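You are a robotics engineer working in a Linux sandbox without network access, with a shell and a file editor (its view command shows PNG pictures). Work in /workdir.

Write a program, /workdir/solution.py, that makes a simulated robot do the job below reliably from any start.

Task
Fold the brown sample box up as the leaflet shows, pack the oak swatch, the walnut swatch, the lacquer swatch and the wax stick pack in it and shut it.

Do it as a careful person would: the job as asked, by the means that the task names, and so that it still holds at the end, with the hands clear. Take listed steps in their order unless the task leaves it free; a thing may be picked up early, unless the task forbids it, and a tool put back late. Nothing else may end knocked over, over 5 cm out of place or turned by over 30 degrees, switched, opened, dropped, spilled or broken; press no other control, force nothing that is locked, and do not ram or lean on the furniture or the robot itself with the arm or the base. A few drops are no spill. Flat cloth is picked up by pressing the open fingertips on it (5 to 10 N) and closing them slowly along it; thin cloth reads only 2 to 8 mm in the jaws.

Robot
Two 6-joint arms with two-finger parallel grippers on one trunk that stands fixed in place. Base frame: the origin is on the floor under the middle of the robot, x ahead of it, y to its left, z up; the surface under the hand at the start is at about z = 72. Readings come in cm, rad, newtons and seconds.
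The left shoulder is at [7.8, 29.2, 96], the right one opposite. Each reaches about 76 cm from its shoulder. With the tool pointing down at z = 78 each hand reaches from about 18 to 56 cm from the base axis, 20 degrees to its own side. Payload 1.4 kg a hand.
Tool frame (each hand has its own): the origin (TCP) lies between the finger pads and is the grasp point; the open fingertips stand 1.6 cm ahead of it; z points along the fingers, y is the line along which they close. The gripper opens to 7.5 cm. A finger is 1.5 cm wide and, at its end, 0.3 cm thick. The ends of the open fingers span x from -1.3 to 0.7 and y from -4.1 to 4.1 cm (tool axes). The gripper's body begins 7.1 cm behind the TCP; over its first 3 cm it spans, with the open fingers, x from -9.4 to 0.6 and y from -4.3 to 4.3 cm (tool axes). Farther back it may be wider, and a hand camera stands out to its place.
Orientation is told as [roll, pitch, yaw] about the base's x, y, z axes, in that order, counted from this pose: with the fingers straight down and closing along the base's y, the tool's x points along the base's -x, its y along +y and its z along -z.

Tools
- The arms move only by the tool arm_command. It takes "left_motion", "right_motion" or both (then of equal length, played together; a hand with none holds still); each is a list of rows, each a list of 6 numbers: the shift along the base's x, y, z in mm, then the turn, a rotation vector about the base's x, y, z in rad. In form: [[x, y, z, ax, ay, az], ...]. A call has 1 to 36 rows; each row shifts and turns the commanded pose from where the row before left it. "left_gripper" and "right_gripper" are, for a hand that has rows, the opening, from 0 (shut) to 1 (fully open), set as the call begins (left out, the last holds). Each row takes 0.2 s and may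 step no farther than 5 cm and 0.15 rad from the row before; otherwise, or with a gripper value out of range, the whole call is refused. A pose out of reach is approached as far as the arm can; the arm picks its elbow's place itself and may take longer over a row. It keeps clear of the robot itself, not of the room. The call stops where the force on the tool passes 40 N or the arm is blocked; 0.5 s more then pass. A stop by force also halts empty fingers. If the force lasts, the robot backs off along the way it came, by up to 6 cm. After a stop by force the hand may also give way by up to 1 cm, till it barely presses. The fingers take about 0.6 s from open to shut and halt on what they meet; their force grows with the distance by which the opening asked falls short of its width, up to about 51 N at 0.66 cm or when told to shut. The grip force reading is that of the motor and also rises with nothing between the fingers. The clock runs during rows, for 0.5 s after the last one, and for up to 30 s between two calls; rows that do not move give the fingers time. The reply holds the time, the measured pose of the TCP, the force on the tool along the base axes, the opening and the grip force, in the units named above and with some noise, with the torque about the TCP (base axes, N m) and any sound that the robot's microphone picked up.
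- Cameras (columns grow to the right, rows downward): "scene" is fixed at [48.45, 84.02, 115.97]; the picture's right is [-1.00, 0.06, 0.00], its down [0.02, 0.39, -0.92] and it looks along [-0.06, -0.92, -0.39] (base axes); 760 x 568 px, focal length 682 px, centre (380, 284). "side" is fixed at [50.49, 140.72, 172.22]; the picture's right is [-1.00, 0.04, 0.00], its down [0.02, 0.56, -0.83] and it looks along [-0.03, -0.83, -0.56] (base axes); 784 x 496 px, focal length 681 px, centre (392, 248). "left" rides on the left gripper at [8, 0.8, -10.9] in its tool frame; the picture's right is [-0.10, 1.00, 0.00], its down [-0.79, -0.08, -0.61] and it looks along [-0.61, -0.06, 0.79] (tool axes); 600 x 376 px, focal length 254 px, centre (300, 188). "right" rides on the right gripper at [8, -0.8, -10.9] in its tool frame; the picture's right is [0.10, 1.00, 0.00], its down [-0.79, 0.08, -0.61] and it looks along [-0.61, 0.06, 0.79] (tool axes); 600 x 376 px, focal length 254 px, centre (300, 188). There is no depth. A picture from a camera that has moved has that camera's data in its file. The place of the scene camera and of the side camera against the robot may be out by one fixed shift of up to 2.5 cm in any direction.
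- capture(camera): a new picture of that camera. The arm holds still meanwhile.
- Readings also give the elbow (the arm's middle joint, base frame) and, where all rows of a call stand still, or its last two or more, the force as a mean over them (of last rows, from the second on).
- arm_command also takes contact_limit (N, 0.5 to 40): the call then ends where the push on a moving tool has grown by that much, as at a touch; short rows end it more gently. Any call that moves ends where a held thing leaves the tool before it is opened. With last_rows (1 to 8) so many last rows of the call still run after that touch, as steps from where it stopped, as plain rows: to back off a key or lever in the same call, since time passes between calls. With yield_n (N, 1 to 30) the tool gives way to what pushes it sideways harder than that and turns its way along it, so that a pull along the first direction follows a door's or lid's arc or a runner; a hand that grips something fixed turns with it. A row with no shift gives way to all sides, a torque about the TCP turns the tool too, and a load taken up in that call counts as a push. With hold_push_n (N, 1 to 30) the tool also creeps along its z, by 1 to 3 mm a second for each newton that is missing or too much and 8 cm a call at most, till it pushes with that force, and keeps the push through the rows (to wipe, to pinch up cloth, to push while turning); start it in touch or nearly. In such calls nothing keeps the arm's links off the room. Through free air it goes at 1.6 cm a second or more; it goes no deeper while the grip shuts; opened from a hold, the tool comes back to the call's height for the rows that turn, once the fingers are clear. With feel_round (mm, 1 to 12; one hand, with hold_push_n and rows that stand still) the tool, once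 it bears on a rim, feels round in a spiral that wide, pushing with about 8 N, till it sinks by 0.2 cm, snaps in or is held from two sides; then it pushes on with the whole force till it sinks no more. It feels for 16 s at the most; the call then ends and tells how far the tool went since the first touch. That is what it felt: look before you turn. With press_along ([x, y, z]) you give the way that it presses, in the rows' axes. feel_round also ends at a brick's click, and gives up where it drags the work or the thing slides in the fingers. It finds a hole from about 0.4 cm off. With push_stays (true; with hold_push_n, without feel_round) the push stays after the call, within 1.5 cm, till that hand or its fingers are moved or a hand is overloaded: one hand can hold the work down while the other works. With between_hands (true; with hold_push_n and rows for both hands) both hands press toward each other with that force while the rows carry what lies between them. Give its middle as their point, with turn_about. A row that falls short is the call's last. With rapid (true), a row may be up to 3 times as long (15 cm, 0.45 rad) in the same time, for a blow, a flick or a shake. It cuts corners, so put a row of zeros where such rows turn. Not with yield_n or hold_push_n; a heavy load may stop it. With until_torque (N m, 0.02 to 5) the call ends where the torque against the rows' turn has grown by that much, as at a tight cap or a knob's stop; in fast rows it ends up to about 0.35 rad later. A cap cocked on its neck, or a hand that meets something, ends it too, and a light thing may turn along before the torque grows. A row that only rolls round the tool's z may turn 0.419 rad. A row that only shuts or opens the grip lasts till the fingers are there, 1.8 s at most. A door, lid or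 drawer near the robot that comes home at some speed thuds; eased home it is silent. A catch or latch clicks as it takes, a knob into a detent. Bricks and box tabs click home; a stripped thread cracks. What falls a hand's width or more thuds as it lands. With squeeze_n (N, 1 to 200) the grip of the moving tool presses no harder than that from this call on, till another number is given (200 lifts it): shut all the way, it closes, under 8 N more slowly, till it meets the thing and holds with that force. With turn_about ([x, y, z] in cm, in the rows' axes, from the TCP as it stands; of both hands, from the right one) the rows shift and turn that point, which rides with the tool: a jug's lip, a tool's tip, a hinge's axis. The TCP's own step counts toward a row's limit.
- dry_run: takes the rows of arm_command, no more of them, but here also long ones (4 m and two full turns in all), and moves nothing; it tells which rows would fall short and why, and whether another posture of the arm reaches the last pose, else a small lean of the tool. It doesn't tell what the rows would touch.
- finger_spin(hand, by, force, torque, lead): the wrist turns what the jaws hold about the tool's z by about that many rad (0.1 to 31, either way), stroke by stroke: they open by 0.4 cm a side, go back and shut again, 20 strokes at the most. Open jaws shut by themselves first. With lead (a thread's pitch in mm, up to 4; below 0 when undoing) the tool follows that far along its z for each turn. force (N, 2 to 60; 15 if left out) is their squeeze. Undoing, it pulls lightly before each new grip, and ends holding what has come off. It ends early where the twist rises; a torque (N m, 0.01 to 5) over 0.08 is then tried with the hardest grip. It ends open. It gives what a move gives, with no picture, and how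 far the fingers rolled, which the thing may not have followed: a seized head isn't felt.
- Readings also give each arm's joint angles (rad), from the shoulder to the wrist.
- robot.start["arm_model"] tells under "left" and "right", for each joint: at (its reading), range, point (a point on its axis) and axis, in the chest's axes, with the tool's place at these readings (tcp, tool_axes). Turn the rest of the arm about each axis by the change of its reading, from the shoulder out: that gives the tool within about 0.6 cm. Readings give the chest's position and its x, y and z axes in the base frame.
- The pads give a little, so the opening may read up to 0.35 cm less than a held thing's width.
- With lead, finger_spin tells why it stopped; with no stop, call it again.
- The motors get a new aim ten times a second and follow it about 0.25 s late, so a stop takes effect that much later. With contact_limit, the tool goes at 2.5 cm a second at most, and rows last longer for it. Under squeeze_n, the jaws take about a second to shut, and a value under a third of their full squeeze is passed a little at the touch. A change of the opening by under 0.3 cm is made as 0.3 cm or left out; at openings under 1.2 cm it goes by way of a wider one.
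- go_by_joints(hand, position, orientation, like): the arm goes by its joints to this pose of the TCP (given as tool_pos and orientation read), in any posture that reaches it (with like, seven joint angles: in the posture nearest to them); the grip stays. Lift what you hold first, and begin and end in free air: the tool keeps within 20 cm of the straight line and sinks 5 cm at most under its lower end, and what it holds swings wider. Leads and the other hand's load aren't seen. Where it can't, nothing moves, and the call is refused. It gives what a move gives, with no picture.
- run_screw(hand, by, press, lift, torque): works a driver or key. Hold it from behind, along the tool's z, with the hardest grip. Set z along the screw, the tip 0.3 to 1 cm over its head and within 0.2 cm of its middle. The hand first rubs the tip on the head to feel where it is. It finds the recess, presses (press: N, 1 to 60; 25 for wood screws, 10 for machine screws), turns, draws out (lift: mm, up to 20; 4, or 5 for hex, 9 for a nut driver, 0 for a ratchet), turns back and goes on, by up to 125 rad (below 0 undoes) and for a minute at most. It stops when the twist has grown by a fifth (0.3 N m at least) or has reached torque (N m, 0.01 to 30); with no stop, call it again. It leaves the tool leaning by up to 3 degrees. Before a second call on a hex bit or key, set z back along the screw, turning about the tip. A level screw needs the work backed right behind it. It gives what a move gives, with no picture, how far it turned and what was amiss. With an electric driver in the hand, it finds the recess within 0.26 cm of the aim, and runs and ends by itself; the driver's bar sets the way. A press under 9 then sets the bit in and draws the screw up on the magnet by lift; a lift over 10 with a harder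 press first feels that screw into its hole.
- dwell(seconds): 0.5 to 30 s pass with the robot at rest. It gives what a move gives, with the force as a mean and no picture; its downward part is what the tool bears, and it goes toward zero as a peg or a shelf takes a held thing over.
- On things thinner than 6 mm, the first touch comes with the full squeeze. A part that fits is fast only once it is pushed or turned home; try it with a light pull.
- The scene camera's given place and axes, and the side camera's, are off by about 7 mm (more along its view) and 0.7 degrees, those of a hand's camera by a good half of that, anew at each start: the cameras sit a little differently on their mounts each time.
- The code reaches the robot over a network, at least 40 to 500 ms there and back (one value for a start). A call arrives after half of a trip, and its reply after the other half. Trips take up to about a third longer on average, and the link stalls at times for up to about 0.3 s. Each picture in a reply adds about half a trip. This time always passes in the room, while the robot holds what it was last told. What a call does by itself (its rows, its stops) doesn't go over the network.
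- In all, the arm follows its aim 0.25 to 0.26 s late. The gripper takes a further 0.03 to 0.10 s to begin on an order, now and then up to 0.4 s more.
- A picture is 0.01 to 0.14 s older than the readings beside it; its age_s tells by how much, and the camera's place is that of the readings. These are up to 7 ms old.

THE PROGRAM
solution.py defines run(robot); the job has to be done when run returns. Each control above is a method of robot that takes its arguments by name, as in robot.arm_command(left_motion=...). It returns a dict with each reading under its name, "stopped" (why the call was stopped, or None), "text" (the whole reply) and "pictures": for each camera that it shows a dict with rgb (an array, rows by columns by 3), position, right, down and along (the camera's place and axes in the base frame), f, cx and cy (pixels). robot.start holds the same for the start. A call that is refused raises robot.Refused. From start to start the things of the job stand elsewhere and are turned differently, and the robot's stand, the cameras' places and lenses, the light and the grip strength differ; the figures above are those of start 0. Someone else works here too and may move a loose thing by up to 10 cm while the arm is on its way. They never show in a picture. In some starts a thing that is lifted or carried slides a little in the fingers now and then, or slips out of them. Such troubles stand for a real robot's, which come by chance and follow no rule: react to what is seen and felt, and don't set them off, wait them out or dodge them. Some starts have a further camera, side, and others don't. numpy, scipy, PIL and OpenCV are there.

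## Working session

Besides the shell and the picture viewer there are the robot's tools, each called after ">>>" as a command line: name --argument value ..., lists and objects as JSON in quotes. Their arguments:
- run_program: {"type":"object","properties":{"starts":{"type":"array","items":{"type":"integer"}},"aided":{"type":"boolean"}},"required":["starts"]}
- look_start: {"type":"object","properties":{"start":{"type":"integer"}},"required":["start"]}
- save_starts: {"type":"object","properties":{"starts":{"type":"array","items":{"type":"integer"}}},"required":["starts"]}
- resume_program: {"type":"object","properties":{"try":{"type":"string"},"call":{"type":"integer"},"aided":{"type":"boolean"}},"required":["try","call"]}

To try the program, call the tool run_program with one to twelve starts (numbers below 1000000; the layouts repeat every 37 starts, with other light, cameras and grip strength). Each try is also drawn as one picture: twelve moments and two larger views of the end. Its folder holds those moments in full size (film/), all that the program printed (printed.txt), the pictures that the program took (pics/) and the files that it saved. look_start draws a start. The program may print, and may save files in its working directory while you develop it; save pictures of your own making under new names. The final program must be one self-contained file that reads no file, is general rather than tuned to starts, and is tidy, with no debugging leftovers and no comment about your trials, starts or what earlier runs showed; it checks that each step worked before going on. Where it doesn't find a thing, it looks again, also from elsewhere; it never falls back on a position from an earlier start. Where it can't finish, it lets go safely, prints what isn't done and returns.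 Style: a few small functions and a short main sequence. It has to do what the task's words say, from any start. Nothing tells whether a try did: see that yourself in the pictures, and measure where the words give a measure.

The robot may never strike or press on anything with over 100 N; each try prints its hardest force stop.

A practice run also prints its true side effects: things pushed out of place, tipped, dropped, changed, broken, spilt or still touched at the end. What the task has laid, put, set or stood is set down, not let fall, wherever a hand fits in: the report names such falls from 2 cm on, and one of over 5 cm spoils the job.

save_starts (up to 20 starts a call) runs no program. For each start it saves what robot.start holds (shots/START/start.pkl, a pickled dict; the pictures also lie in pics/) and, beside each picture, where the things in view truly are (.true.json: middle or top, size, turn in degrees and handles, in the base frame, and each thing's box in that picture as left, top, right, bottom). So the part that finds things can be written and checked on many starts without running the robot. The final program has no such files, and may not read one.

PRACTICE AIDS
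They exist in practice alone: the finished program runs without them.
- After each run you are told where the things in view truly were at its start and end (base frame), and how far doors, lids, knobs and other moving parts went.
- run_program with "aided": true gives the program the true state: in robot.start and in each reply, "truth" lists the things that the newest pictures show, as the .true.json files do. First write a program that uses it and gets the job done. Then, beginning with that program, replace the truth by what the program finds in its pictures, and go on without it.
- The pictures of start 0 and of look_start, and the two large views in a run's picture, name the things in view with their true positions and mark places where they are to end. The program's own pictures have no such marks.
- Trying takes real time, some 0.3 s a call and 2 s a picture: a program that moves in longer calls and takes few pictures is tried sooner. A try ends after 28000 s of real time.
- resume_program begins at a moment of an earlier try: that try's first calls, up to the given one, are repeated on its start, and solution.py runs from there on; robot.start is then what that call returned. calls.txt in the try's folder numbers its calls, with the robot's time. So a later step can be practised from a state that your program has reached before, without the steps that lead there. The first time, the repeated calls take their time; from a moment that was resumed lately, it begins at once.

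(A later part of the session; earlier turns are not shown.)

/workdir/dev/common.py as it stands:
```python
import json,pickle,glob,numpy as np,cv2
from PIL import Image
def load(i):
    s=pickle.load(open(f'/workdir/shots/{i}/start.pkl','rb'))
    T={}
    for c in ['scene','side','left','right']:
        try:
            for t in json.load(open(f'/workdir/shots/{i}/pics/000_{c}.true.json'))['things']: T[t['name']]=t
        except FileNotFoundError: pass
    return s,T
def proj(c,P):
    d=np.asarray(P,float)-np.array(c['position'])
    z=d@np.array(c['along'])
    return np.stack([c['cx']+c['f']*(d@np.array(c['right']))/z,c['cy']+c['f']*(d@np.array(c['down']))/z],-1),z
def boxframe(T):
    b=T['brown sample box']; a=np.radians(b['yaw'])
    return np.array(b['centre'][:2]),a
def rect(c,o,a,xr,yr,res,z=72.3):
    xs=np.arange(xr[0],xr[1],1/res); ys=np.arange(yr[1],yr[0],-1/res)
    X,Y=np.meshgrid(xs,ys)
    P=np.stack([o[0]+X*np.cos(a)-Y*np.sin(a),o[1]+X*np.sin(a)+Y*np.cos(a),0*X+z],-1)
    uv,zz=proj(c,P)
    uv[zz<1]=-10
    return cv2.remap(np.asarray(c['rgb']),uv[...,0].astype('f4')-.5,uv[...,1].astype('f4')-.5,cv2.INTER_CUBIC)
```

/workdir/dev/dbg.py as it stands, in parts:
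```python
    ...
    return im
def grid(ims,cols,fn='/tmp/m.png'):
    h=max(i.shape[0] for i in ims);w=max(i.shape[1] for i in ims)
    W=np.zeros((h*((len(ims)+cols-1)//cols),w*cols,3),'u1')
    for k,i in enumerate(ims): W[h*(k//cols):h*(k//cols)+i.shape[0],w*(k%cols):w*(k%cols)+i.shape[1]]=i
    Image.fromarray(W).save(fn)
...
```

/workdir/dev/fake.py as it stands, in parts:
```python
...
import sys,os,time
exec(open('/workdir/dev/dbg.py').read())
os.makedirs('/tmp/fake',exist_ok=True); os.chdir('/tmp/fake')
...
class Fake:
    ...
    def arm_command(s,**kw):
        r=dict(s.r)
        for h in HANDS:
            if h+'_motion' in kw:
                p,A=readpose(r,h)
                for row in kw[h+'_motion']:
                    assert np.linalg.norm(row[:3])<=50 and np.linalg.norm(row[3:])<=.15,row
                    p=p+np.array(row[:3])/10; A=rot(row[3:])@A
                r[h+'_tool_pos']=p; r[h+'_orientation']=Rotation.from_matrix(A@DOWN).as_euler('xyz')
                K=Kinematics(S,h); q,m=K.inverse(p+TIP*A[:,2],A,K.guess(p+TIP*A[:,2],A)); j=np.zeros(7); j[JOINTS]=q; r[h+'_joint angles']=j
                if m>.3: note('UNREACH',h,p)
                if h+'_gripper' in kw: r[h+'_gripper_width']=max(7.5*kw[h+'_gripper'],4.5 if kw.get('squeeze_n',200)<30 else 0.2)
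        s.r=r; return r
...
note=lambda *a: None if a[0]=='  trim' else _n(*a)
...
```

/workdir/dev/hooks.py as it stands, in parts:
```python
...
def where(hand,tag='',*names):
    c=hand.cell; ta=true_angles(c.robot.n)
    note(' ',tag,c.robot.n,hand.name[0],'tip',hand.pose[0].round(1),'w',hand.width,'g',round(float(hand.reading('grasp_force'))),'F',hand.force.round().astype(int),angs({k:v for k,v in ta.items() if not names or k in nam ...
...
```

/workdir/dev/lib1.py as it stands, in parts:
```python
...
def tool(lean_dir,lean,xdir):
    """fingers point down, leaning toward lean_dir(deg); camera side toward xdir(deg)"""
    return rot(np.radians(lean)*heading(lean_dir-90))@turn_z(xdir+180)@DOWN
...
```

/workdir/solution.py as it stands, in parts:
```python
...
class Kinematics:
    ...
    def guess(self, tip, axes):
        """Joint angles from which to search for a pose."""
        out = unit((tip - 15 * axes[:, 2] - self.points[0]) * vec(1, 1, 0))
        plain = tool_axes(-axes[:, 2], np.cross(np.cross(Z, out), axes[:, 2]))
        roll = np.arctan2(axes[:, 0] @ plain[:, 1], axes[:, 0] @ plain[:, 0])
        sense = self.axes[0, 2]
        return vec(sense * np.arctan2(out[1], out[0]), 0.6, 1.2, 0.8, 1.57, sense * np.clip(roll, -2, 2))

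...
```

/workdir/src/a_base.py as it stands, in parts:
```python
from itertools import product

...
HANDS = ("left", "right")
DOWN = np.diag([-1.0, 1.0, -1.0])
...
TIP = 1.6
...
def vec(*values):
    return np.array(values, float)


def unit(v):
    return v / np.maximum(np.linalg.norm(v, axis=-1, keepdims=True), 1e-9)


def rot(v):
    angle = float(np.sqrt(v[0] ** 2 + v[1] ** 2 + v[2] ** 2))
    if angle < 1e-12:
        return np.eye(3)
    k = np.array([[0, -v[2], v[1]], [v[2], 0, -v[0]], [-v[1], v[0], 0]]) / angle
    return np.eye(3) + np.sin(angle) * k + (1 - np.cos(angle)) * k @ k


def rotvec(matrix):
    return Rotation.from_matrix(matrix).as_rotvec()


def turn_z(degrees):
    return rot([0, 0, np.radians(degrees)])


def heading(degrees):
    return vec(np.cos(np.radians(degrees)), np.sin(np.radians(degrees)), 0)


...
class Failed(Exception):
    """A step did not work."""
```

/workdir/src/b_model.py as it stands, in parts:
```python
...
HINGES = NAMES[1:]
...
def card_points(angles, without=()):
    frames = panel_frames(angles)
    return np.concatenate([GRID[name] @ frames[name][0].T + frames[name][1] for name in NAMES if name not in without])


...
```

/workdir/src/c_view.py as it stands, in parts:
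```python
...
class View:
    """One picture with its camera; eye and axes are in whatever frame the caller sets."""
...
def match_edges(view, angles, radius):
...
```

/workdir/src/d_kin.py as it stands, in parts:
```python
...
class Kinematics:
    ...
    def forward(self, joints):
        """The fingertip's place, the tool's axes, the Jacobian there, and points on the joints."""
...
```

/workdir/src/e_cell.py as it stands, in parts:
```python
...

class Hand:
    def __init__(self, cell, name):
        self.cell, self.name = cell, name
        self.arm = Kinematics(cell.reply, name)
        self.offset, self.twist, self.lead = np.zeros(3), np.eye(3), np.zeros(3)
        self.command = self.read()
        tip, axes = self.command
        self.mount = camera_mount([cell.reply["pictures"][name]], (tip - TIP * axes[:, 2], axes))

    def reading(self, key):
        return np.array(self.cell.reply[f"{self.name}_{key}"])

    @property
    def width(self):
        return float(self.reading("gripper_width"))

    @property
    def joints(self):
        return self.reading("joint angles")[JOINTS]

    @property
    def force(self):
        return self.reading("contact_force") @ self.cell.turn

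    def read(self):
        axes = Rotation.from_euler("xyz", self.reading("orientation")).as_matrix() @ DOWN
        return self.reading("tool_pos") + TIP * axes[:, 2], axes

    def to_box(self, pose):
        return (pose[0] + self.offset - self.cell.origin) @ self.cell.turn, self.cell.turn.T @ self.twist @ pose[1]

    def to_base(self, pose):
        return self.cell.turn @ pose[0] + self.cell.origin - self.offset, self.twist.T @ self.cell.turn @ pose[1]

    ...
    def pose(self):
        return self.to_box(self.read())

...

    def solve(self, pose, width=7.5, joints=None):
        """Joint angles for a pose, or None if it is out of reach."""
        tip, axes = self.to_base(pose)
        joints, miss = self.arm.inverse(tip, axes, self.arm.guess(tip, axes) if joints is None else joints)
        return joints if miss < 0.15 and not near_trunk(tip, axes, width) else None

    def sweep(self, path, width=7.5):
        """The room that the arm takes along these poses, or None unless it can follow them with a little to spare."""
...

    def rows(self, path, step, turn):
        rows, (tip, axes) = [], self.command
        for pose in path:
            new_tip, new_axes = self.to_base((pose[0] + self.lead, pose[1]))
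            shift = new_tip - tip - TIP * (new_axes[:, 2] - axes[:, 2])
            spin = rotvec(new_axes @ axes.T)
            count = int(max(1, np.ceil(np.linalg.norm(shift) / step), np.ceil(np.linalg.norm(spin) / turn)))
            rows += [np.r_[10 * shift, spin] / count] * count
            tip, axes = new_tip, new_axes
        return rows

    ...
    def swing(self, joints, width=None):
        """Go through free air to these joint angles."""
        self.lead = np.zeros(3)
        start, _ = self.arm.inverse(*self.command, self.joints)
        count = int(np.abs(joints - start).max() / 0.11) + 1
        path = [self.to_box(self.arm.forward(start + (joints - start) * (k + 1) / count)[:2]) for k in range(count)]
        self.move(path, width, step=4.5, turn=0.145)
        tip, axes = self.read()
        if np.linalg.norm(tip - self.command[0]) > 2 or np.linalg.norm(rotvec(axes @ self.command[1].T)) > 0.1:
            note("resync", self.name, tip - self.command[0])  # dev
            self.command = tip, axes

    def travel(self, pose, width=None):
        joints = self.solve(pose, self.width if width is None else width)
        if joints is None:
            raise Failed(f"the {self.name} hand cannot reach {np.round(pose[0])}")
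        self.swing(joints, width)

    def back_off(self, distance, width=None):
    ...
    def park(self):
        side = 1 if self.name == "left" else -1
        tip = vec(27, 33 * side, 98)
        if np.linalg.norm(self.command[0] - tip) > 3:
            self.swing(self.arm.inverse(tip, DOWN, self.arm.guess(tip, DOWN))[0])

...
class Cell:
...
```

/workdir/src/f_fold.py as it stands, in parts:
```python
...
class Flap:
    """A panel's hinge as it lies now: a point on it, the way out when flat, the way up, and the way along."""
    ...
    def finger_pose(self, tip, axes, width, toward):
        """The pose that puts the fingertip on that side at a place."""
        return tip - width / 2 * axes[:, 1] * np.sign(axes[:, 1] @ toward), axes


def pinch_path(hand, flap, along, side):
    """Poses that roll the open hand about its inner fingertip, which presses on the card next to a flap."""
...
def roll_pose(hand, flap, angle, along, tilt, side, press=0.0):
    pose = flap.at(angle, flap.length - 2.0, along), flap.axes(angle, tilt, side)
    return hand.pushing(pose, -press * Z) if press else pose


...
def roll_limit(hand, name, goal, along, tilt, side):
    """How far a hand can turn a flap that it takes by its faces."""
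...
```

View /workdir/runs/027_start17/film.png

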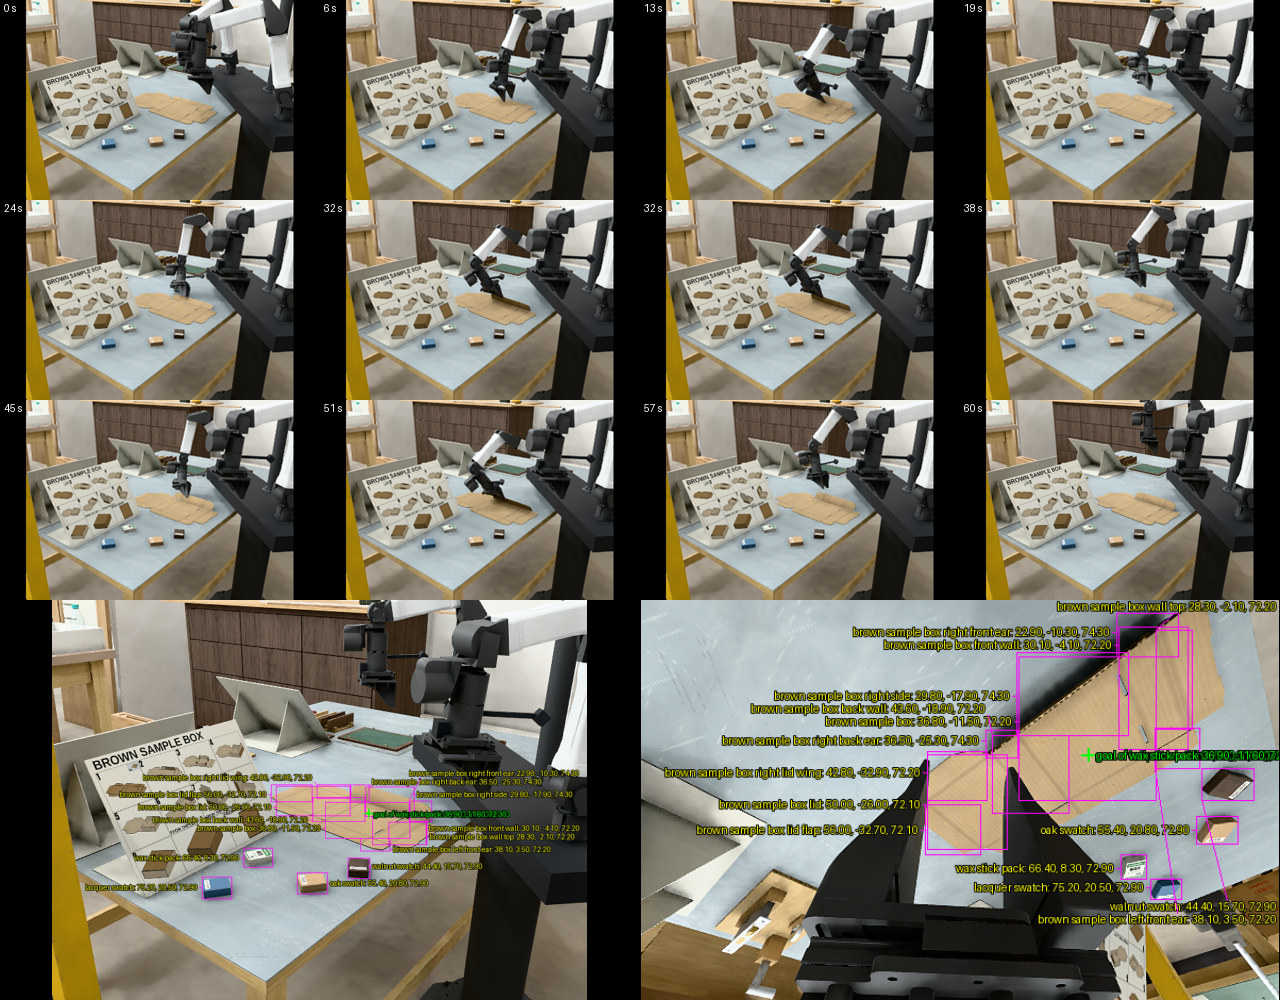

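```bash
cd /workdir; cat dev/dbg.py; cat > dev/looks.py <<'EOF'
# looks.py [run dir] n n n : draw the fitted model on these looks -> /tmp/m.png
import sys,subprocess,pickle
exec(open('/workdir/dev/dbg.py').read())
a=sys.argv[1:]
d=a.pop(0) if not a[0].isdigit() else subprocess.getoutput('/workdir/dev/last')
LK=[l for l in pickle.load(open(d+'/looks.pkl','rb')) if str(l['n']) in a]
ims=[]
for l in LK:
    v=View(dict(rgb=l['rgb'],position=l['eye'],right=l['axes'][:,0],down=l['axes'][:,1],along=l['axes'][:,2],f=l['f'],cx=l['centre'][0],cy=l['centre'][1]))
    im=cv2.resize(np.ascontiguousarray(l['rgb'][...,::-1]),None,fx=1.3,fy=1.3)
    panel,points,at,normal,offset,found=match_edges(v,l['angles'],4)
    for p,o,f in zip(at,offset,found): cv2.circle(im,tuple(int(x*1.3*8) for x in p),10,(0,255,0) if f and abs(o)<1.6 else (0,0,255),-1,cv2.LINE_AA,3)
    cv2.putText(im,'%d %s'%(l['n'],l['hand']),(5,20),0,.6,(255,0,255),2); ims.append(im)
while len(ims)%2 and len(ims)>1: ims.append(ims[0]*0)
cv2.imwrite('/tmp/m.png',np.vstack([np.hstack(ims[i:i+2]) for i in range(0,len(ims),2)]))
EOF
python3 dev/looks.py 13 24 26 34
```

```text
import sys; sys.path.insert(0,'/workdir/dev')
from common import *
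import glob
for f in sorted(glob.glob('/workdir/src/[a-y]_*.py')): exec(compile(open(f).read(),f,'exec'))
def draw(v,angles,sc=1):
    im=cv2.resize(v.rgb,None,fx=sc,fy=sc,interpolation=cv2.INTER_CUBIC)
    panel,points,at,normal,off,found=match_edges(v,angles,4)
    for a,o,f in zip(at,off,found): cv2.circle(im,(int(a[0]*sc),int(a[1]*sc)),1,(0,255,0) if f and abs(o)<1.6 else (255,0,0),-1)
    return im
def grid(ims,cols,fn='/tmp/m.png'):
    h=max(i.shape[0] for i in ims);w=max(i.shape[1] for i in ims)
    W=np.zeros((h*((len(ims)+cols-1)//cols),w*cols,3),'u1')
    for k,i in enumerate(ims): W[h*(k//cols):h*(k//cols)+i.shape[0],w*(k%cols):w*(k%cols)+i.shape[1]]=i
    Image.fromarray(W).save(fn)
def readpose(r,h): return vec(*r[h+'_tool_pos']),Rotation.from_euler('xyz',r[h+'_orientation']).as_matrix()@DOWN
np.set_printoptions(precision=2,suppress=True,linewidth=200)
```

View /tmp/m.png

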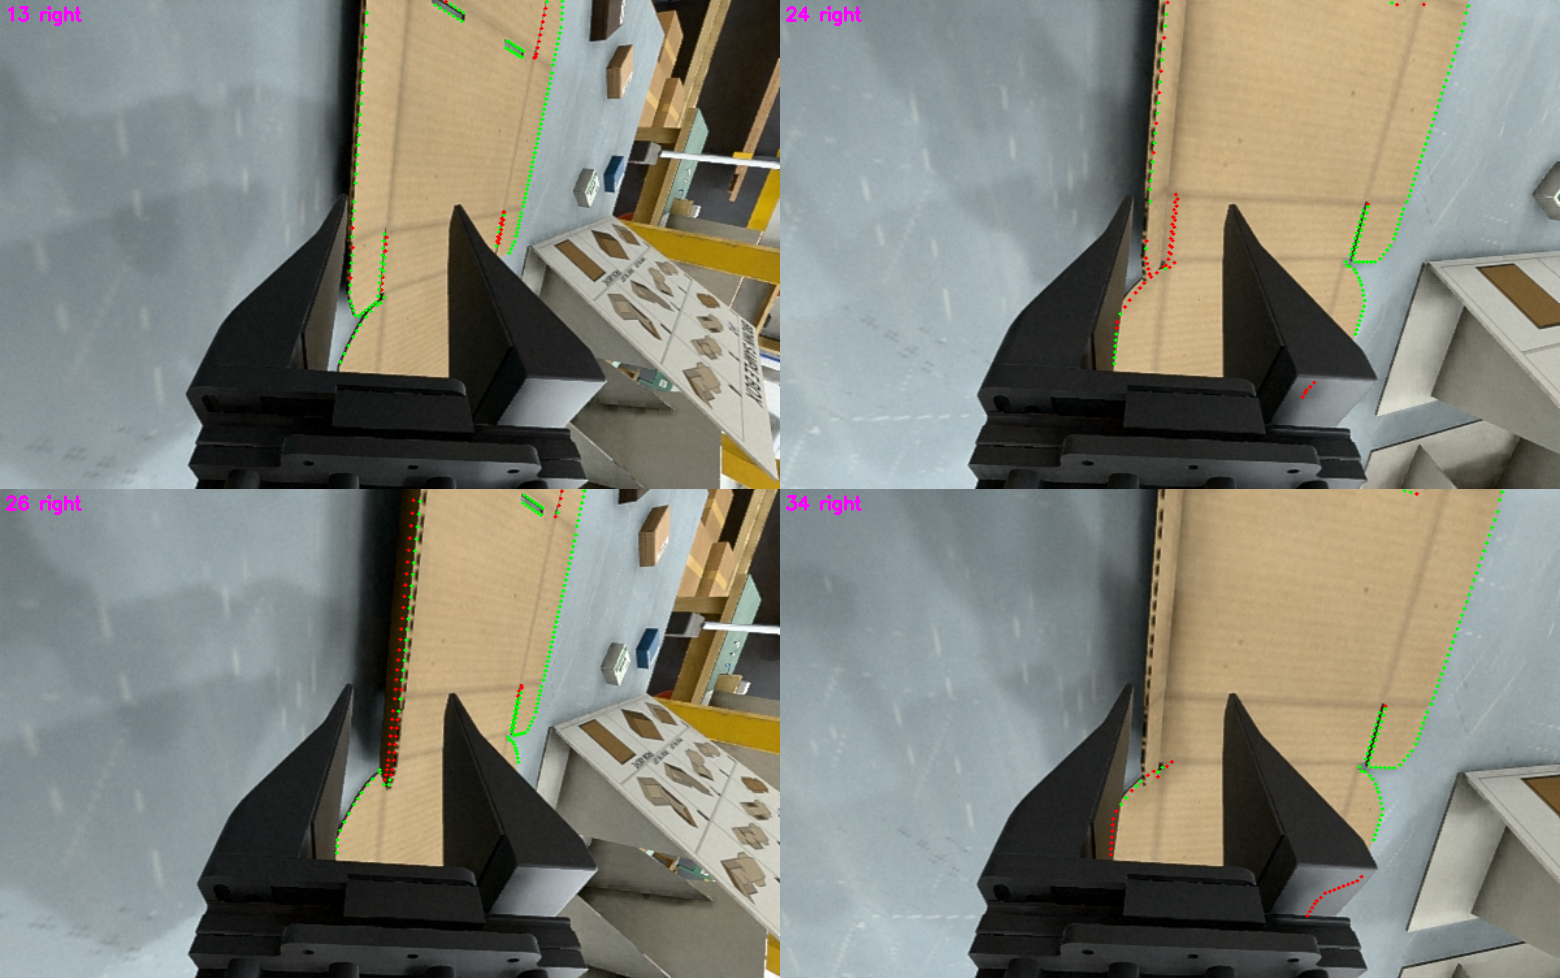

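```bash
cd /workdir; nproc
cat > dev/map.py <<'EOF'
import sys,os
os.environ['OMP_NUM_THREADS']='1';os.environ['OPENBLAS_NUM_THREADS']='1'
exec(open('/workdir/dev/dbg.py').read())
from multiprocessing import Pool
S,T=load(17); note=where=looked=lambda *a:None
class Rb: start=S
cell=Cell(Rb)
def best(name,start,hands):
    cell.angles=dict.fromkeys(HINGES,0.0); cell.angles[name]=start; b=(0,'-')
    for h,al,t,s in product(hands,(0,4,-4),(0,20,-20,35,-35,48,-48),(-1,1)):
        l=roll_limit(h,name,148,al,t,s)
        if l>b[0]+3: b=(l,'%s%+d'%(h.name[0],t))
        if l>144: break
    return '%3.0f%-4s'%b
def pinch(name):
    cell.angles=dict.fromkeys(HINGES,0.0); f=Flap(cell.angles,name)
    return ''.join(h.name[0] for h in (cell.left,cell.right) if any(h.sweep(pinch_path(h,f,a,s),7.5) is not None for a in (0,3,-3,5,-5) for s in (1,-1))).ljust(2)
def f(p):
    cell.origin=vec(p[0],p[1],72); cell.turn=turn_z(p[2]); H=(cell.right,cell.left)
    return str(p).ljust(16)+' | '.join('%s %s %s %s'%(n,pinch(n),best(n,18,hs),best(n,60,hs)) for n,hs in (('sideR',H),('sideL',H),('tuck',H[:1]),('wingR',H[:1]),('wingL',H[:1])))+' | inner '+pinch('inner')
if __name__=='__main__':
    with Pool() as P:
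        for r in P.imap(f,list(product((34,38,42),(-4,-14),(-140,-160,-180,-200)))): print(r,flush=True)
EOF
time python3 dev/map.py
```

```text
2
(34, -4, -140)  sideR      0-    128r+20 | sideL lr 148l-20 148l-20 | tuck r  148r+35 148r+35 | wingR r  135r-35 134r-20 | wingL r    0-      0-    | inner r 
(34, -4, -160)  sideR      0-      0-    | sideL lr 141l-48 148l-35 | tuck r  148r+20 148r+0  | wingR r    0-    134r+0  | wingL r    0-      0-    | inner lr
(34, -4, -180)  sideR      0-      0-    | sideL r    0-      0-    | tuck r  148r+0  148r+0  | wingR      0-      0-    | wingL r    0-      0-    | inner lr
(34, -4, -200)  sideR r    0-      0-    | sideL lr 135r+48 148r+35 | tuck r  141r-20 141r-20 | wingR      0-      0-    | wingL r  128r+20 148r+0  | inner lr
(34, -14, -140) sideR r    0-    128r+20 | sideL r  148l-35 148l-20 | tuck r    0-    141r+48 | wingR r  148r-35 148r-35 | wingL r    0-      0-    | inner r 
(34, -14, -160) sideR      0-      0-    | sideL r  148l-48 148l-35 | tuck r  148r+35 148r+20 | wingR r    0-    141r-20 | wingL r    0-      0-    | inner r 
(34, -14, -180) sideR      0-      0-    | sideL r    0-      0-    | tuck r  148r+0  148r+0  | wingR      0-      0-    | wingL r    0-      0-    | inner r 
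(34, -14, -200) sideR r    0-      0-    | sideL r  128r+48 148r+20 | tuck r  141r-20 141r-20 | wingR      0-      0-    | wingL r    0-    141r+0  | inner r 
(38, -4, -140)  sideR lr   0-    121r+20 | sideL l  148l-35 148l-20 | tuck r  141r+48 148r+35 | wingR r  135r-48 134r-48 | wingL      0-      0-    | inner lr
(38, -4, -160)  sideR lr   0-    128r+20 | sideL r  148l-48 148l-35 | tuck r  148r+20 148r+20 | wingR r  121r+0  128r+0  | wingL r    0-      0-    | inner lr
(38, -4, -180)  sideR lr   0-      0-    | sideL r    0-      0-    | tuck r  148r+0  148r+0  | wingR r    0-    128r+35 | wingL r    0-      0-    | inner l 
(38, -4, -200)  sideR lr   0-    128l-20 | sideL r    0-    148r+35 | tuck r  148r+0  148r+0  | wingR      0-      0-    | wingL r  128r+48 141r+20 | inner l 
(38, -14, -140) sideR r    0-    128r+20 | sideL r  148l-35 148l-35 | tuck r    0-    141r+48 | wingR r  141r-35 141r-35 | wingL r    0-      0-    | inner r 
(38, -14, -160) sideR r    0-    134r+20 | sideL r    0-    148l-48 | tuck r  148r+35 148r+20 | wingR r  135r-20 134r-20 | wingL r    0-      0-    | inner r 
(38, -14, -180) sideR r    0-      0-    | sideL r    0-      0-    | tuck r  148r+0  148r+0  | wingR r    0-    128r+35 | wingL r    0-      0-    | inner r 
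(38, -14, -200) sideR r    0-    121r-20 | sideL r    0-    141r+20 | tuck r  148r+0  148r+0  | wingR      0-      0-    | wingL r    0-    141r+20 | inner r 
(42, -4, -140)  sideR lr 115r+20 148l-20 | sideL    148l-35 148l-35 | tuck      0-    141r+48 | wingR    128r-48 128r-35 | wingL      0-      0-    | inner lr
(42, -4, -160)  sideR lr 121r+48 148l-35 | sideL      0-    148l-48 | tuck r  148r+35 148r+20 | wingR r  121r+0  128r-35 | wingL      0-      0-    | inner lr
(42, -4, -180)  sideR r    0-    148l-48 | sideL r    0-      0-    | tuck r  148r+0  148r+0  | wingR r    0-    134r+20 | wingL r    0-      0-    | inner l 
(42, -4, -200)  sideR lr 121l-48 148r+35 | sideL r    0-    141r+48 | tuck r  148r+0  148r+0  | wingR r    0-    114r-35 | wingL r    0-    141r+20 | inner l 
(42, -14, -140) sideR r  128r-20 141l-48 | sideL r  148l-35 148l-35 | tuck      0-      0-    | wingR    135r-48 134r-48 | wingL      0-      0-    | inner r 
(42, -14, -160) sideR r    0-    148l-35 | sideL r    0-      0-    | tuck r  148r+35 148r+35 | wingR r  128r-20 134r-48 | wingL r    0-      0-    | inner r 
(42, -14, -180) sideR r    0-    141l-48 | sideL r    0-      0-    | tuck r  148r+20 148r+0  | wingR r    0-    134r-20 | wingL r    0-      0-    | inner r 
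(42, -14, -200) sideR r  115l-48 148r+35 | sideL r    0-      0-    | tuck r  148r+0  148r+0  | wingR r    0-    128r-35 | wingL r    0-      0-    | inner r 
real	1m24.957s
user	2m47.137s
sys	0m0.073s
```

```bash
cd /workdir; cat > /tmp/k.py <<'EOF'
exec(open('/workdir/dev/dbg.py').read())
for st in (17,3):
  S,T=load(st)
  for h in HANDS:
    K=Kinematics(S,h); tip,ax,J,P=K.forward(np.zeros(6))
    print(st,h,'chest',S['chest position'],np.round(S['chest axes'],3).tolist()); 
    if st==17: print(np.c_[P,J[3:].T,K.limits]); print(tip,ax)
    else: print(P[0],P[4],tip)
EOF
python3 /tmp/k.py
```

```text
17 left chest [-0.0, -0.01, 96.0] [[1.0, 0.0, 0.0], [0.0, 1.0, 0.0], [0.0, 0.0, 1.0]]
[[  6.    29.99  91.91   0.     0.    -1.    -2.58   3.02]
 [  8.    29.98  96.    -0.     1.     0.    -1.54   2.06]
 [  8.    29.99 122.4   -0.     1.     0.     0.03   3.05]
 [  2.    29.99 146.9   -0.     1.    -0.    -1.54   1.54]
 [ -1.95  29.99 154.3   -1.    -0.     0.     0.03   3.11]
 [  2.    26.46 154.3   -0.     1.    -0.    -2.06   2.06]]
[  6.4   11.76 154.3 ] [[ 1.  0.  0.]
 [ 0.  0. -1.]
 [-0.  1.  0.]]
17 right chest [-0.0, -0.01, 96.0] [[1.0, 0.0, 0.0], [0.0, 1.0, 0.0], [0.0, 0.0, 1.0]]
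[[  6.   -30.01  91.91   0.     0.     1.    -2.58   3.02]
 [  8.   -30.01  96.    -0.     1.     0.    -1.54   2.06]
 [  8.   -30.01 122.41  -0.     1.     0.     0.03   3.05]
 [  2.   -30.01 146.9   -0.     1.     0.    -1.54   1.54]
 [ -1.94 -30.01 154.31   1.     0.    -0.     0.03   3.11]
 [  2.   -26.49 154.3   -0.     1.    -0.    -2.06   2.06]]
[  6.4  -11.79 154.3 ] [[ 1. -0. -0.]
 [ 0. -0.  1.]
 [-0. -1. -0.]]
3 left chest [-0.01, -0.02, 96.0] [[1.0, 0.0, 0.0], [0.0, 1.0, 0.0], [0.0, 0.0, 1.0]]
[ 5.99 29.98 91.91] [ -1.97  29.98 154.31] [  6.39  11.76 154.3 ]
3 right chest [-0.01, -0.02, 96.0] [[1.0, 0.0, 0.0], [0.0, 1.0, 0.0], [0.0, 0.0, 1.0]]
[  5.99 -30.02  91.91] [ -1.96 -30.01 154.29] [  6.4  -11.78 154.29]
```

```bash
cd /workdir; cat > src/d_kin.py <<'EOF'
# ---- The arms' shape and kinematics; tips and axes may be single poses or arrays of them ----

JOINTS = [0, 1, 3, 4, 5, 6]
STIFFNESS = vec(80, 80, 80, 10, 10, 10)
FINGER = np.array([(0, 0.6, 0.25), (1.6, 1.3, 0.5), (3, 2.5, 0.8), (4.7, 4, 1.5), (6.5, 7.3, 2.4), (8, 9.4, 2.55),
                   (10.5, 9.4, 2.55)])


@lru_cache(200)
def hand_points(width):
    """Points on the outside of the hand, in the tool's axes from the middle between the fingertips."""
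    points = [(x, side * (width / 2 + thickness), -behind) for behind, flare, thickness in FINGER
              for x in np.linspace(-flare, 0.6, 2 + int(behind / 2)) for side in (1, -1)]
    points += [(x, y, z) for x in (-9.4, -4.4, 0.6) for y in (-4.3, 0, 4.3) for z in (-8.7, -11.7)]
    points += [2.8 * heading(turn) + vec(-4.45, 0, z) for turn in range(0, 360, 60) for z in (-14, -18, -22)]
    points += [(x, y, z) for x in (4, 7.8, 10.3) for y in (-1.8, 1.8) for z in (-12.3, -15)]
    return np.array(points)


def hand_meets(pose, width, points, margin=0.3):
    """Whether the hand, short of its very tips, meets the table or any of the points."""
    own = hand_points(width)
    if (own[own[:, 2] < -2] @ pose[1][2]).min() + pose[0][2] < margin:
        return True
    x, y, z = ((points - pose[0]) @ pose[1]).T
    y, behind = np.abs(y), -z
    flare, thickness = (np.interp(behind, FINGER[:, 0], FINGER[:, i]) + margin for i in (1, 2))
    finger = (np.abs(behind - 5.5) < 5.5) & (x > -flare) & (x < 0.6 + margin) & (y > width / 2 - margin) & (y < width / 2 + thickness)
    palm = (np.abs(behind - 10.2) < 1.5 + margin) & (np.abs(x + 4.4) < 5 + margin) & (y < 4.3 + margin)
    wrist = (np.abs(behind - 20) < 9) & (np.hypot(x + 4.45, y) < 3 + margin)
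    camera = (np.abs(behind - 13.6) < 1.4 + margin) & (np.abs(x - 5) < 5.3 + margin) & (y < 1.8 + margin)
    return (finger | palm | wrist | camera).any()


def gap(balls, others):
    """The least distance between two sets of balls (rows of x, y, z, radius)."""
    return (cdist(balls[:, :3], others[:, :3]) - balls[:, 3:] - others[:, 3]).min()


def near_trunk(tip, axes, width):
    x, z = (axes[..., i, :] @ hand_points(width).T + tip[..., i, None] for i in (0, 2))
    return ((x < 16.9) & (np.abs(z - 84) < 5.7)).any(-1)


class Kinematics:
    def __init__(self, start, hand):
        model, chest = start["arm_model"][hand], vec(*start["chest position"])
        self.zero = np.array(model["at"])[JOINTS]
        self.limits = np.array(model["range"])[JOINTS]
        self.points = np.array(model["point"])[JOINTS] + chest
        self.axes = unit(np.array(model["axis"])[JOINTS])
        self.tool = np.array(model["tool_axes"]).T
        self.tip = vec(*model["tcp"]) + chest + TIP * self.tool[:, 2]
        tip, axes, _, points = self.forward(np.zeros(6))
        wrist = vec(points[5, 0], *points[4, 1:])
        self.wrist = (wrist - tip) @ axes
        self.links = np.diff([*points[:4], wrist], axis=0)[:, ::2]
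        self.mirror = vec(1, np.sign(self.axes[0, 2]), 1)

    def forward(self, joints):
        """The fingertip's place, the tool's axes, the Jacobian there, and points on the joints."""
        turn, shift, points, axes = np.eye(3), np.zeros(3), [], []
        for point, axis, change in zip(self.points, self.axes, joints - self.zero):
            points.append(turn @ point + shift)
            axes.append(turn @ axis)
            own = rot(axis * change)
            turn, shift = turn @ own, shift + turn @ (point - own @ point)
        tip, points, axes = turn @ self.tip + shift, np.array(points), np.array(axes)
        return tip, turn @ self.tool, np.r_[np.cross(axes, tip - points).T, axes.T], points

    def inverse(self, tip, axes):
        shoulder, upper, fore, last = self.links
        wrist = (tip + axes @ self.wrist - self.points[0]) * self.mirror
        swing = np.arctan2(wrist[..., 1], wrist[..., 0])
        cos, sin = np.cos(swing), np.sin(swing)
        (x0, x1, x2), (z0, z1, z2) = ((cos * v[..., 0] + sin * v[..., 1], cos * v[..., 1] - sin * v[..., 0], v[..., 2])
                                      for v in (axes[..., 0] * self.mirror, axes[..., 2] * self.mirror))
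        pitch, bend = np.arctan2(-z0, -z2) + np.pi, np.arccos(np.clip(z1, -1, 1))
        ahead, up = np.sin(pitch), np.cos(pitch)
        roll = np.arctan2(x1 * np.sin(bend) - z1 * (x0 * ahead + x2 * up), x0 * up - x2 * ahead)
        out = np.hypot(wrist[..., 0], wrist[..., 1]) - shoulder[0] - last[1] * ahead
        high = wrist[..., 2] - shoulder[1] - last[1] * up
        a, b = upper[1], np.hypot(*fore)
        knee = np.arccos(np.clip((out ** 2 + high ** 2 - a ** 2 - b ** 2) / (2 * a * b), -1, 1))
        lift = np.arctan2(out, high) - np.arctan2(b * np.sin(knee), a + b * np.cos(knee))
        elbow = knee - np.arctan2(*fore)
        return np.stack([swing, lift, elbow, pitch - lift - elbow, bend, roll], -1)

    def spare(self, tip, axes, width):
        """How far (rad) a pose lies within the joints' ranges; below 0 if it is out of reach."""
        joints, (low, high) = self.inverse(tip, axes), self.limits.T
        spare = np.minimum(np.minimum(joints - low, high - joints).min(-1), (joints[..., 2] - 0.6) / 4)
        return np.where(near_trunk(tip, axes, width), -1, spare)

    def shape(self, tip, axes, width):
        """Balls that cover the hand, the wrist and the forearm."""
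        _, _, jacobian, points = self.forward(self.inverse(tip, axes))
        hand = hand_points(width) @ axes.T + tip
        links = [*np.linspace(points[2], points[3], 7), points[4], points[4] - 2.5 * jacobian[3:, 4]]
        return np.r_[np.c_[hand, np.zeros(len(hand))], np.c_[links, np.full(len(links), 3.7)]]

    def pushing(self, tip, axes, force, lever=(0, 0, 0)):
        """The pose to command so that the soft joints push with this force (N), or as much of it as they bear."""
        joints = self.inverse(tip, axes)
        at, turned, jacobian, _ = self.forward(joints)
        torque = (jacobian[:3].T @ force + jacobian[3:].T @ np.cross(lever, force)) / 100
        pushed, bent, _, _ = self.forward(joints + torque / STIFFNESS)
        excess = max(np.linalg.norm(pushed - at) / 11.5, np.linalg.norm(rotvec(bent @ turned.T)) / 0.36, 1)
        pushed, bent, _, _ = self.forward(joints + torque / STIFFNESS / excess)
        return tip + pushed - at, bent @ turned.T @ axes


EOF
sed -i 's/^from itertools import product/from functools import lru_cache\nfrom itertools import product/' src/a_base.py
cat > /tmp/k.py <<'EOF'
exec(open('/workdir/dev/dbg.py').read())
S,T=load(17); rng=np.random.default_rng(0)
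for h in HANDS:
    K=Kinematics(S,h); e=[]
    for i in range(300):
        q=rng.uniform([-1.5,0,.8,-1.4,.3,-2],[1.5,1.2,2,1.4,2.8,2]); t,A,_,_=K.forward(q); e.append(K.inverse(t,A)-q)
    print(np.abs(e).max(0).round(4), np.median(np.abs(e),0).round(4),K.links,K.wrist)
EOF
python3 /tmp/k.py
```

```text
[0.   0.   0.   6.28 0.   0.  ] [0. 0. 0. 0. 0. 0.] [[ 2.    4.09]
 [ 0.   26.4 ]
 [-6.   24.5 ]
 [-0.    7.4 ]] [ -4.41   0.   -18.23]
[0. 0. 0. 0. 0. 0.] [0. 0. 0. 0. 0. 0.] [[ 2.    4.09]
 [ 0.   26.41]
 [-6.   24.5 ]
 [-0.    7.41]] [ -4.4   -0.01 -18.23]
```

```bash
cd /workdir; python3 - <<'EOF'
import re
s=open('src/e_cell.py').read()
a=s.index('    def solve('); b=s.index('    def rows(')
s=s[:a]+'''    def spare(self, path, width=7.5):
        """For each pose, how far it lies within the arm's reach."""
        return self.arm.spare(*self.to_base(stacked(path)), width + 0.6)

    def reaches(self, path, width=7.5):
        return self.spare(path, width).min() > SPARE

    def room(self, path, width):
        """The room that the arm takes along these poses."""
        return np.concatenate([self.arm.shape(*self.to_base(pose), width) for pose in path])

    def pushing(self, pose, force, lever=(0, 0, 0)):
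        turn = self.cell.turn
        return self.to_box(self.arm.pushing(*self.to_base(pose), turn @ force, turn @ vec(*lever)))

'''+s[b:]
s=s.replace("return self.cell.turn @ pose[0] + self.cell.origin - self.offset,","return pose[0] @ self.cell.turn.T + self.cell.origin - self.offset,")
s=s.replace("start, _ = self.arm.inverse(*self.command, self.joints)","start = self.arm.inverse(*self.command)")
s=s.replace('''        joints = self.solve(pose, self.width if width is None else width)
        if joints is None:
            raise Failed(f"the {self.name} hand cannot reach {np.round(pose[0])}")
        self.swing(joints, width)
''','''        if self.spare([pose], self.width if width is None else width)[0] < -0.02:
            raise Failed(f"the {self.name} hand cannot reach {np.round(pose[0])}")
        self.swing(self.arm.inverse(*self.to_base(pose)), width)
''')
s=s.replace("self.swing(self.arm.inverse(tip, DOWN, self.arm.guess(tip, DOWN))[0])","self.swing(self.arm.inverse(tip, DOWN))")
s=s.replace('''    @property
    def joints(self):
        return self.reading("joint angles")[JOINTS]

''','')
s=s.replace('''class Hand:''','''SPARE = 0.04


def stacked(path):
    return np.array([pose[0] for pose in path]), np.array([pose[1] for pose in path])


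class Hand:''')
open('src/e_cell.py','w').write(s)
s=open('dev/fake.py').read()
s=s.replace("K=Kinematics(S,h); q,m=K.inverse(p+TIP*A[:,2],A,K.guess(p+TIP*A[:,2],A)); j=np.zeros(7); j[JOINTS]=q; r[h+'_joint angles']=j\n                if m>.3: note('UNREACH',h,p)","K=Kinematics(S,h)\n                if K.spare(p+TIP*A[:,2],A,2)<-.1: note('UNREACH',h,p)")
open('dev/fake.py','w').write(s)
EOF
cat > dev/map.py <<'EOF'
import sys,os
exec(open('/workdir/dev/dbg.py').read())
S,T=load(17); note=where=looked=lambda *a:None
class Rb: start=S
cell=Cell(Rb); H=(cell.right,cell.left)
XS=np.arange(32,47,2); YS=(-4,-14,-24); WS=np.arange(-110,-215,-10)
P=np.array(list(product(YS,WS,XS)),float); O=np.c_[P[:,2],P[:,0],np.full(len(P),72)]; TN=np.array([turn_z(w) for w in P[:,1]])
def ok(h,path,width):
    t,A=stacked(path); return h.arm.spare(np.einsum('pij,nj->pni',TN,t)+O[:,None],TN[:,None]@A[None],width+.6)>SPARE
def scoop(flap,ang,along,tilt,side):
    axes,corner=flap.axes(ang,tilt,side),0.45*abs(np.sin(np.radians(tilt)))
    return [flap.finger_pose(flap.at(0,flap.length+out,along,height+corner),axes,w,flap.out) for out,height,w in ((1.2,3,2.5),(.4,.25,2.5),(-1.4,.2,2.5))]
def faces(name,span,SC):
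    ang=dict.fromkeys(HINGES,0.0); f=Flap(ang,name); first=np.zeros(len(P)); second=np.zeros(len(P)); A=np.arange(SC,150,6.)
    pts=[card_points({**ang,name:a},[name,'fear'+name[-1],'bear'+name[-1]]) for a in A]
    for al,t,s in product(span,(0,15,-15,30,-30,42,-42,52,-52),(-1,1)):
        path=[roll_pose(None,f,a,al,t,s) for a in A]; free=np.array([not hand_meets(p,.3,q) for p,q in zip(path,pts)])
        sc=scoop(f,SC,al,t,s); scok=not hand_meets(sc[-1],2.5,np.zeros((0,3)),0.0)
        for h in H:
            g=ok(h,path,.3)&free
            if scok: first=np.maximum(first,(np.cumprod(g,1)*A).max(1)*ok(h,sc,2.5).all(1))
            k=np.searchsorted(A,62); second=np.maximum(second,(np.cumprod(g[:,k:],1)*A[k:]).max(1))
    pin=np.zeros(len(P),bool)
    for al,s,h in product(span,(1,-1),H):
        if abs(al)<8: pin|=ok(h,[f.finger_pose(f.at(0,f.length-7,al,.15),f.axes(90+l,0,s),7.5,-f.out) for l in (-8,10,38)],7.5).all(1)
    return pin,first,second
if __name__=='__main__':
  SC=int(sys.argv[1]); R={n:faces(n,sp,SC) for n,sp in (('sideR',(0,5,-5,10,-10)),('sideL',(0,5,-5,10,-10)),('tuck',(0,5,-5)),('wingR',(-1,4)),('wingL',(-1,4)))}
  print('per x=32..46: . no pinch, - no scoop to 95, s scoop but <138, # all')
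  print(' '*10+''.join(n.ljust(10) for n in R))
  for i in range(0,len(P),len(XS)):
    print('%4d %4d'%tuple(P[i,:2]),'  '.join(''.join(('#' if max(a[j],b[j])>=138 else 's') if p[j] and a[j]>=95 else ('-' if p[j] else ('o' if a[j]>=95 else '.')) for j in range(i,i+len(XS))) for p,a,b in R.values()))
EOF
time python3 dev/map.py 58
```

```text
per x=32..46: . no pinch, - no scoop to 95, s scoop but <138, # all
          sideR     sideL     tuck      wingR     wingL     
  -4 -110 #####ooo  #####ooo  ........  oooooooo  ooooo...
  -4 -120 ######oo  ######oo  ........  oooooooo  ooooo...
  -4 -130 ######oo  #######o  ##......  oooooooo  ooo.....
  -4 -140 #######o  #####ooo  ####oo..  ##oooooo  #.......
  -4 -150 -#####oo  ####oooo  ######oo  ###ooooo  ---.....
  -4 -160 .--##ooo  ###ooo..  ########  s#ssoooo  ----....
  -4 -170 ..--##oo  ###-....  ########  --ssssoo  -----...
  -4 -180 ..---#oo  #----...  ########  .---ssss  -------.
  -4 -190 .---##oo  ####....  ########  ...---##  ####----
  -4 -200 .--####o  #####...  o#######  ....---#  s######-
  -4 -210 -#######  ######oo  ..o#####  ......--  oss#####
 -14 -110 ########  #######o  ........  oooooooo  ........
 -14 -120 ########  ########  --......  #ooooooo  ........
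 -14 -130 ########  #######o  --......  #ooooooo  ........
 -14 -140 s#######  ######oo  ###.....  ##oooooo  -.......
 -14 -150 -######o  #####ooo  #####o..  ###ooooo  ----....
 -14 -160 .--####o  #####...  ########  ####ssoo  -----...
 -14 -170 .---###o  ##----..  ########  --##ssso  ------..
 -14 -180 ..---#ss  #-----..  ########  .---ssss  -------.
 -14 -190 .---####  ###----.  ########  ...---ss  #-------
 -14 -200 .--#####  #####--.  o#######  ....---#  s###----
 -14 -210 -#######  #######o  ..o#####  ......--  oss#####
 -24 -110 ########  ########  ........  #ooooooo  oooo....
 -24 -120 ########  ########  -.......  #ooooooo  ooo.....
 -24 -130 ########  ########  --......  ##oooooo  #o......
 -24 -140 ########  ########  ----....  ###ooooo  #.......
 -24 -150 -#######  #######-  ##--....  ###ooooo  ##......
 -24 -160 .--#####  ####---.  #####-..  ####oooo  #--.....
 -24 -170 .---###s  ------..  ########  --###ooo  #-----..
 -24 -180 ..---sss  #------.  ########  .---#sso  ##-----.
 -24 -190 .---###s  ##-----.  ########  ...---ss  s#------
 -24 -200 .--#####  ###-----  .#######  ....---s  ##------
 -24 -210 -#######  #####---  ...-####  ......--  o##-----
real	0m5.235s
user	0m3.844s
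sys	0m1.565s
```

```bash
cd /workdir
cat src/e_cell.py | sed -n 1,125p
```

```text
# ---- The robot; poses are (fingertip, tool axes) in the box frame, whose z is 0 on the table ----

SPARE = 0.04


def stacked(path):
    return np.array([pose[0] for pose in path]), np.array([pose[1] for pose in path])


class Hand:
    def __init__(self, cell, name):
        self.cell, self.name = cell, name
        self.arm = Kinematics(cell.reply, name)
        self.offset, self.twist, self.lead = np.zeros(3), np.eye(3), np.zeros(3)
        self.command = self.read()
        tip, axes = self.command
        self.mount = camera_mount([cell.reply["pictures"][name]], (tip - TIP * axes[:, 2], axes))

    def reading(self, key):
        return np.array(self.cell.reply[f"{self.name}_{key}"])

    @property
    def width(self):
        return float(self.reading("gripper_width"))

    @property
    def force(self):
        return self.reading("contact_force") @ self.cell.turn

    def read(self):
        axes = Rotation.from_euler("xyz", self.reading("orientation")).as_matrix() @ DOWN
        return self.reading("tool_pos") + TIP * axes[:, 2], axes

    def to_box(self, pose):
        return (pose[0] + self.offset - self.cell.origin) @ self.cell.turn, self.cell.turn.T @ self.twist @ pose[1]

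    def to_base(self, pose):
        return pose[0] @ self.cell.turn.T + self.cell.origin - self.offset, self.twist.T @ self.cell.turn @ pose[1]

    @property
    def pose(self):
        return self.to_box(self.read())

    @property
    def aim(self):
        tip, axes = self.to_box(self.command)
        return tip - self.lead, axes

    def finger(self, toward):
        """Where the inner edge of the fingertip on that side is."""
        tip, axes = self.pose
        return tip + axes[:, 1] * np.sign(axes[:, 1] @ toward) * self.width / 2

    def toward_shoulder(self, spot):
        return unit(((self.arm.points[0] - self.cell.origin) @ self.cell.turn - spot) * vec(1, 1, 0))

    def spare(self, path, width=7.5):
        """For each pose, how far it lies within the arm's reach."""
        return self.arm.spare(*self.to_base(stacked(path)), width + 0.6)

    def reaches(self, path, width=7.5):
        return self.spare(path, width).min() > SPARE

    def room(self, path, width):
        """The room that the arm takes along these poses."""
        return np.concatenate([self.arm.shape(*self.to_base(pose), width) for pose in path])

    def pushing(self, pose, force, lever=(0, 0, 0)):
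        turn = self.cell.turn
        return self.to_box(self.arm.pushing(*self.to_base(pose), turn @ force, turn @ vec(*lever)))

    def rows(self, path, step, turn):
        rows, (tip, axes) = [], self.command
        for pose in path:
            new_tip, new_axes = self.to_base((pose[0] + self.lead, pose[1]))
            shift = new_tip - tip - TIP * (new_axes[:, 2] - axes[:, 2])
            spin = rotvec(new_axes @ axes.T)
            count = int(max(1, np.ceil(np.linalg.norm(shift) / step), np.ceil(np.linalg.norm(spin) / turn)))
            rows += [np.r_[10 * shift, spin] / count] * count
            tip, axes = new_tip, new_axes
        return rows

    def follow(self, rows):
        tip, axes = self.command
        for row in rows:
            turned = rot(row[3:]) @ axes
            tip, axes = tip + row[:3] / 10 + TIP * (turned[:, 2] - axes[:, 2]), turned
        self.command = tip, axes

    def move(self, path, width=None, **options):
        self.cell.move({self: path}, {} if width is None else {self: width}, **options)

    def trim(self, within=0.15):
        """In free air, bring the hand to where it is aimed, by leading the soft joints."""
        pose = self.aim
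        for _ in range(4):
            miss = pose[0] - self.pose[0]
            if np.linalg.norm(miss) < within:
                break
            self.lead = np.clip(self.lead + miss, -1.5, 1.5)
            self.move([pose])
        note("  trim", self.cell.robot.n, self.lead, (pose[0] - self.pose[0]), np.degrees(rotvec(pose[1] @ self.pose[1].T)).round(1))  # dev

    def swing(self, joints, width=None):
        """Go through free air to these joint angles."""
        self.lead = np.zeros(3)
        start = self.arm.inverse(*self.command)
        count = int(np.abs(joints - start).max() / 0.11) + 1
        path = [self.to_box(self.arm.forward(start + (joints - start) * (k + 1) / count)[:2]) for k in range(count)]
        self.move(path, width, step=4.5, turn=0.145)
        tip, axes = self.read()
        if np.linalg.norm(tip - self.command[0]) > 2 or np.linalg.norm(rotvec(axes @ self.command[1].T)) > 0.1:
            note("resync", self.name, tip - self.command[0])  # dev
            self.command = tip, axes

    def travel(self, pose, width=None):
        if self.spare([pose], self.width if width is None else width)[0] < -0.02:
            raise Failed(f"the {self.name} hand cannot reach {np.round(pose[0])}")
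        self.swing(self.arm.inverse(*self.to_base(pose)), width)

    def back_off(self, distance, width=None):
        """Draw the fingers back along themselves, without any push."""
        tip, axes = self.pose
        self.move([(tip, axes), (tip - distance * axes[:, 2], axes)], width)
```

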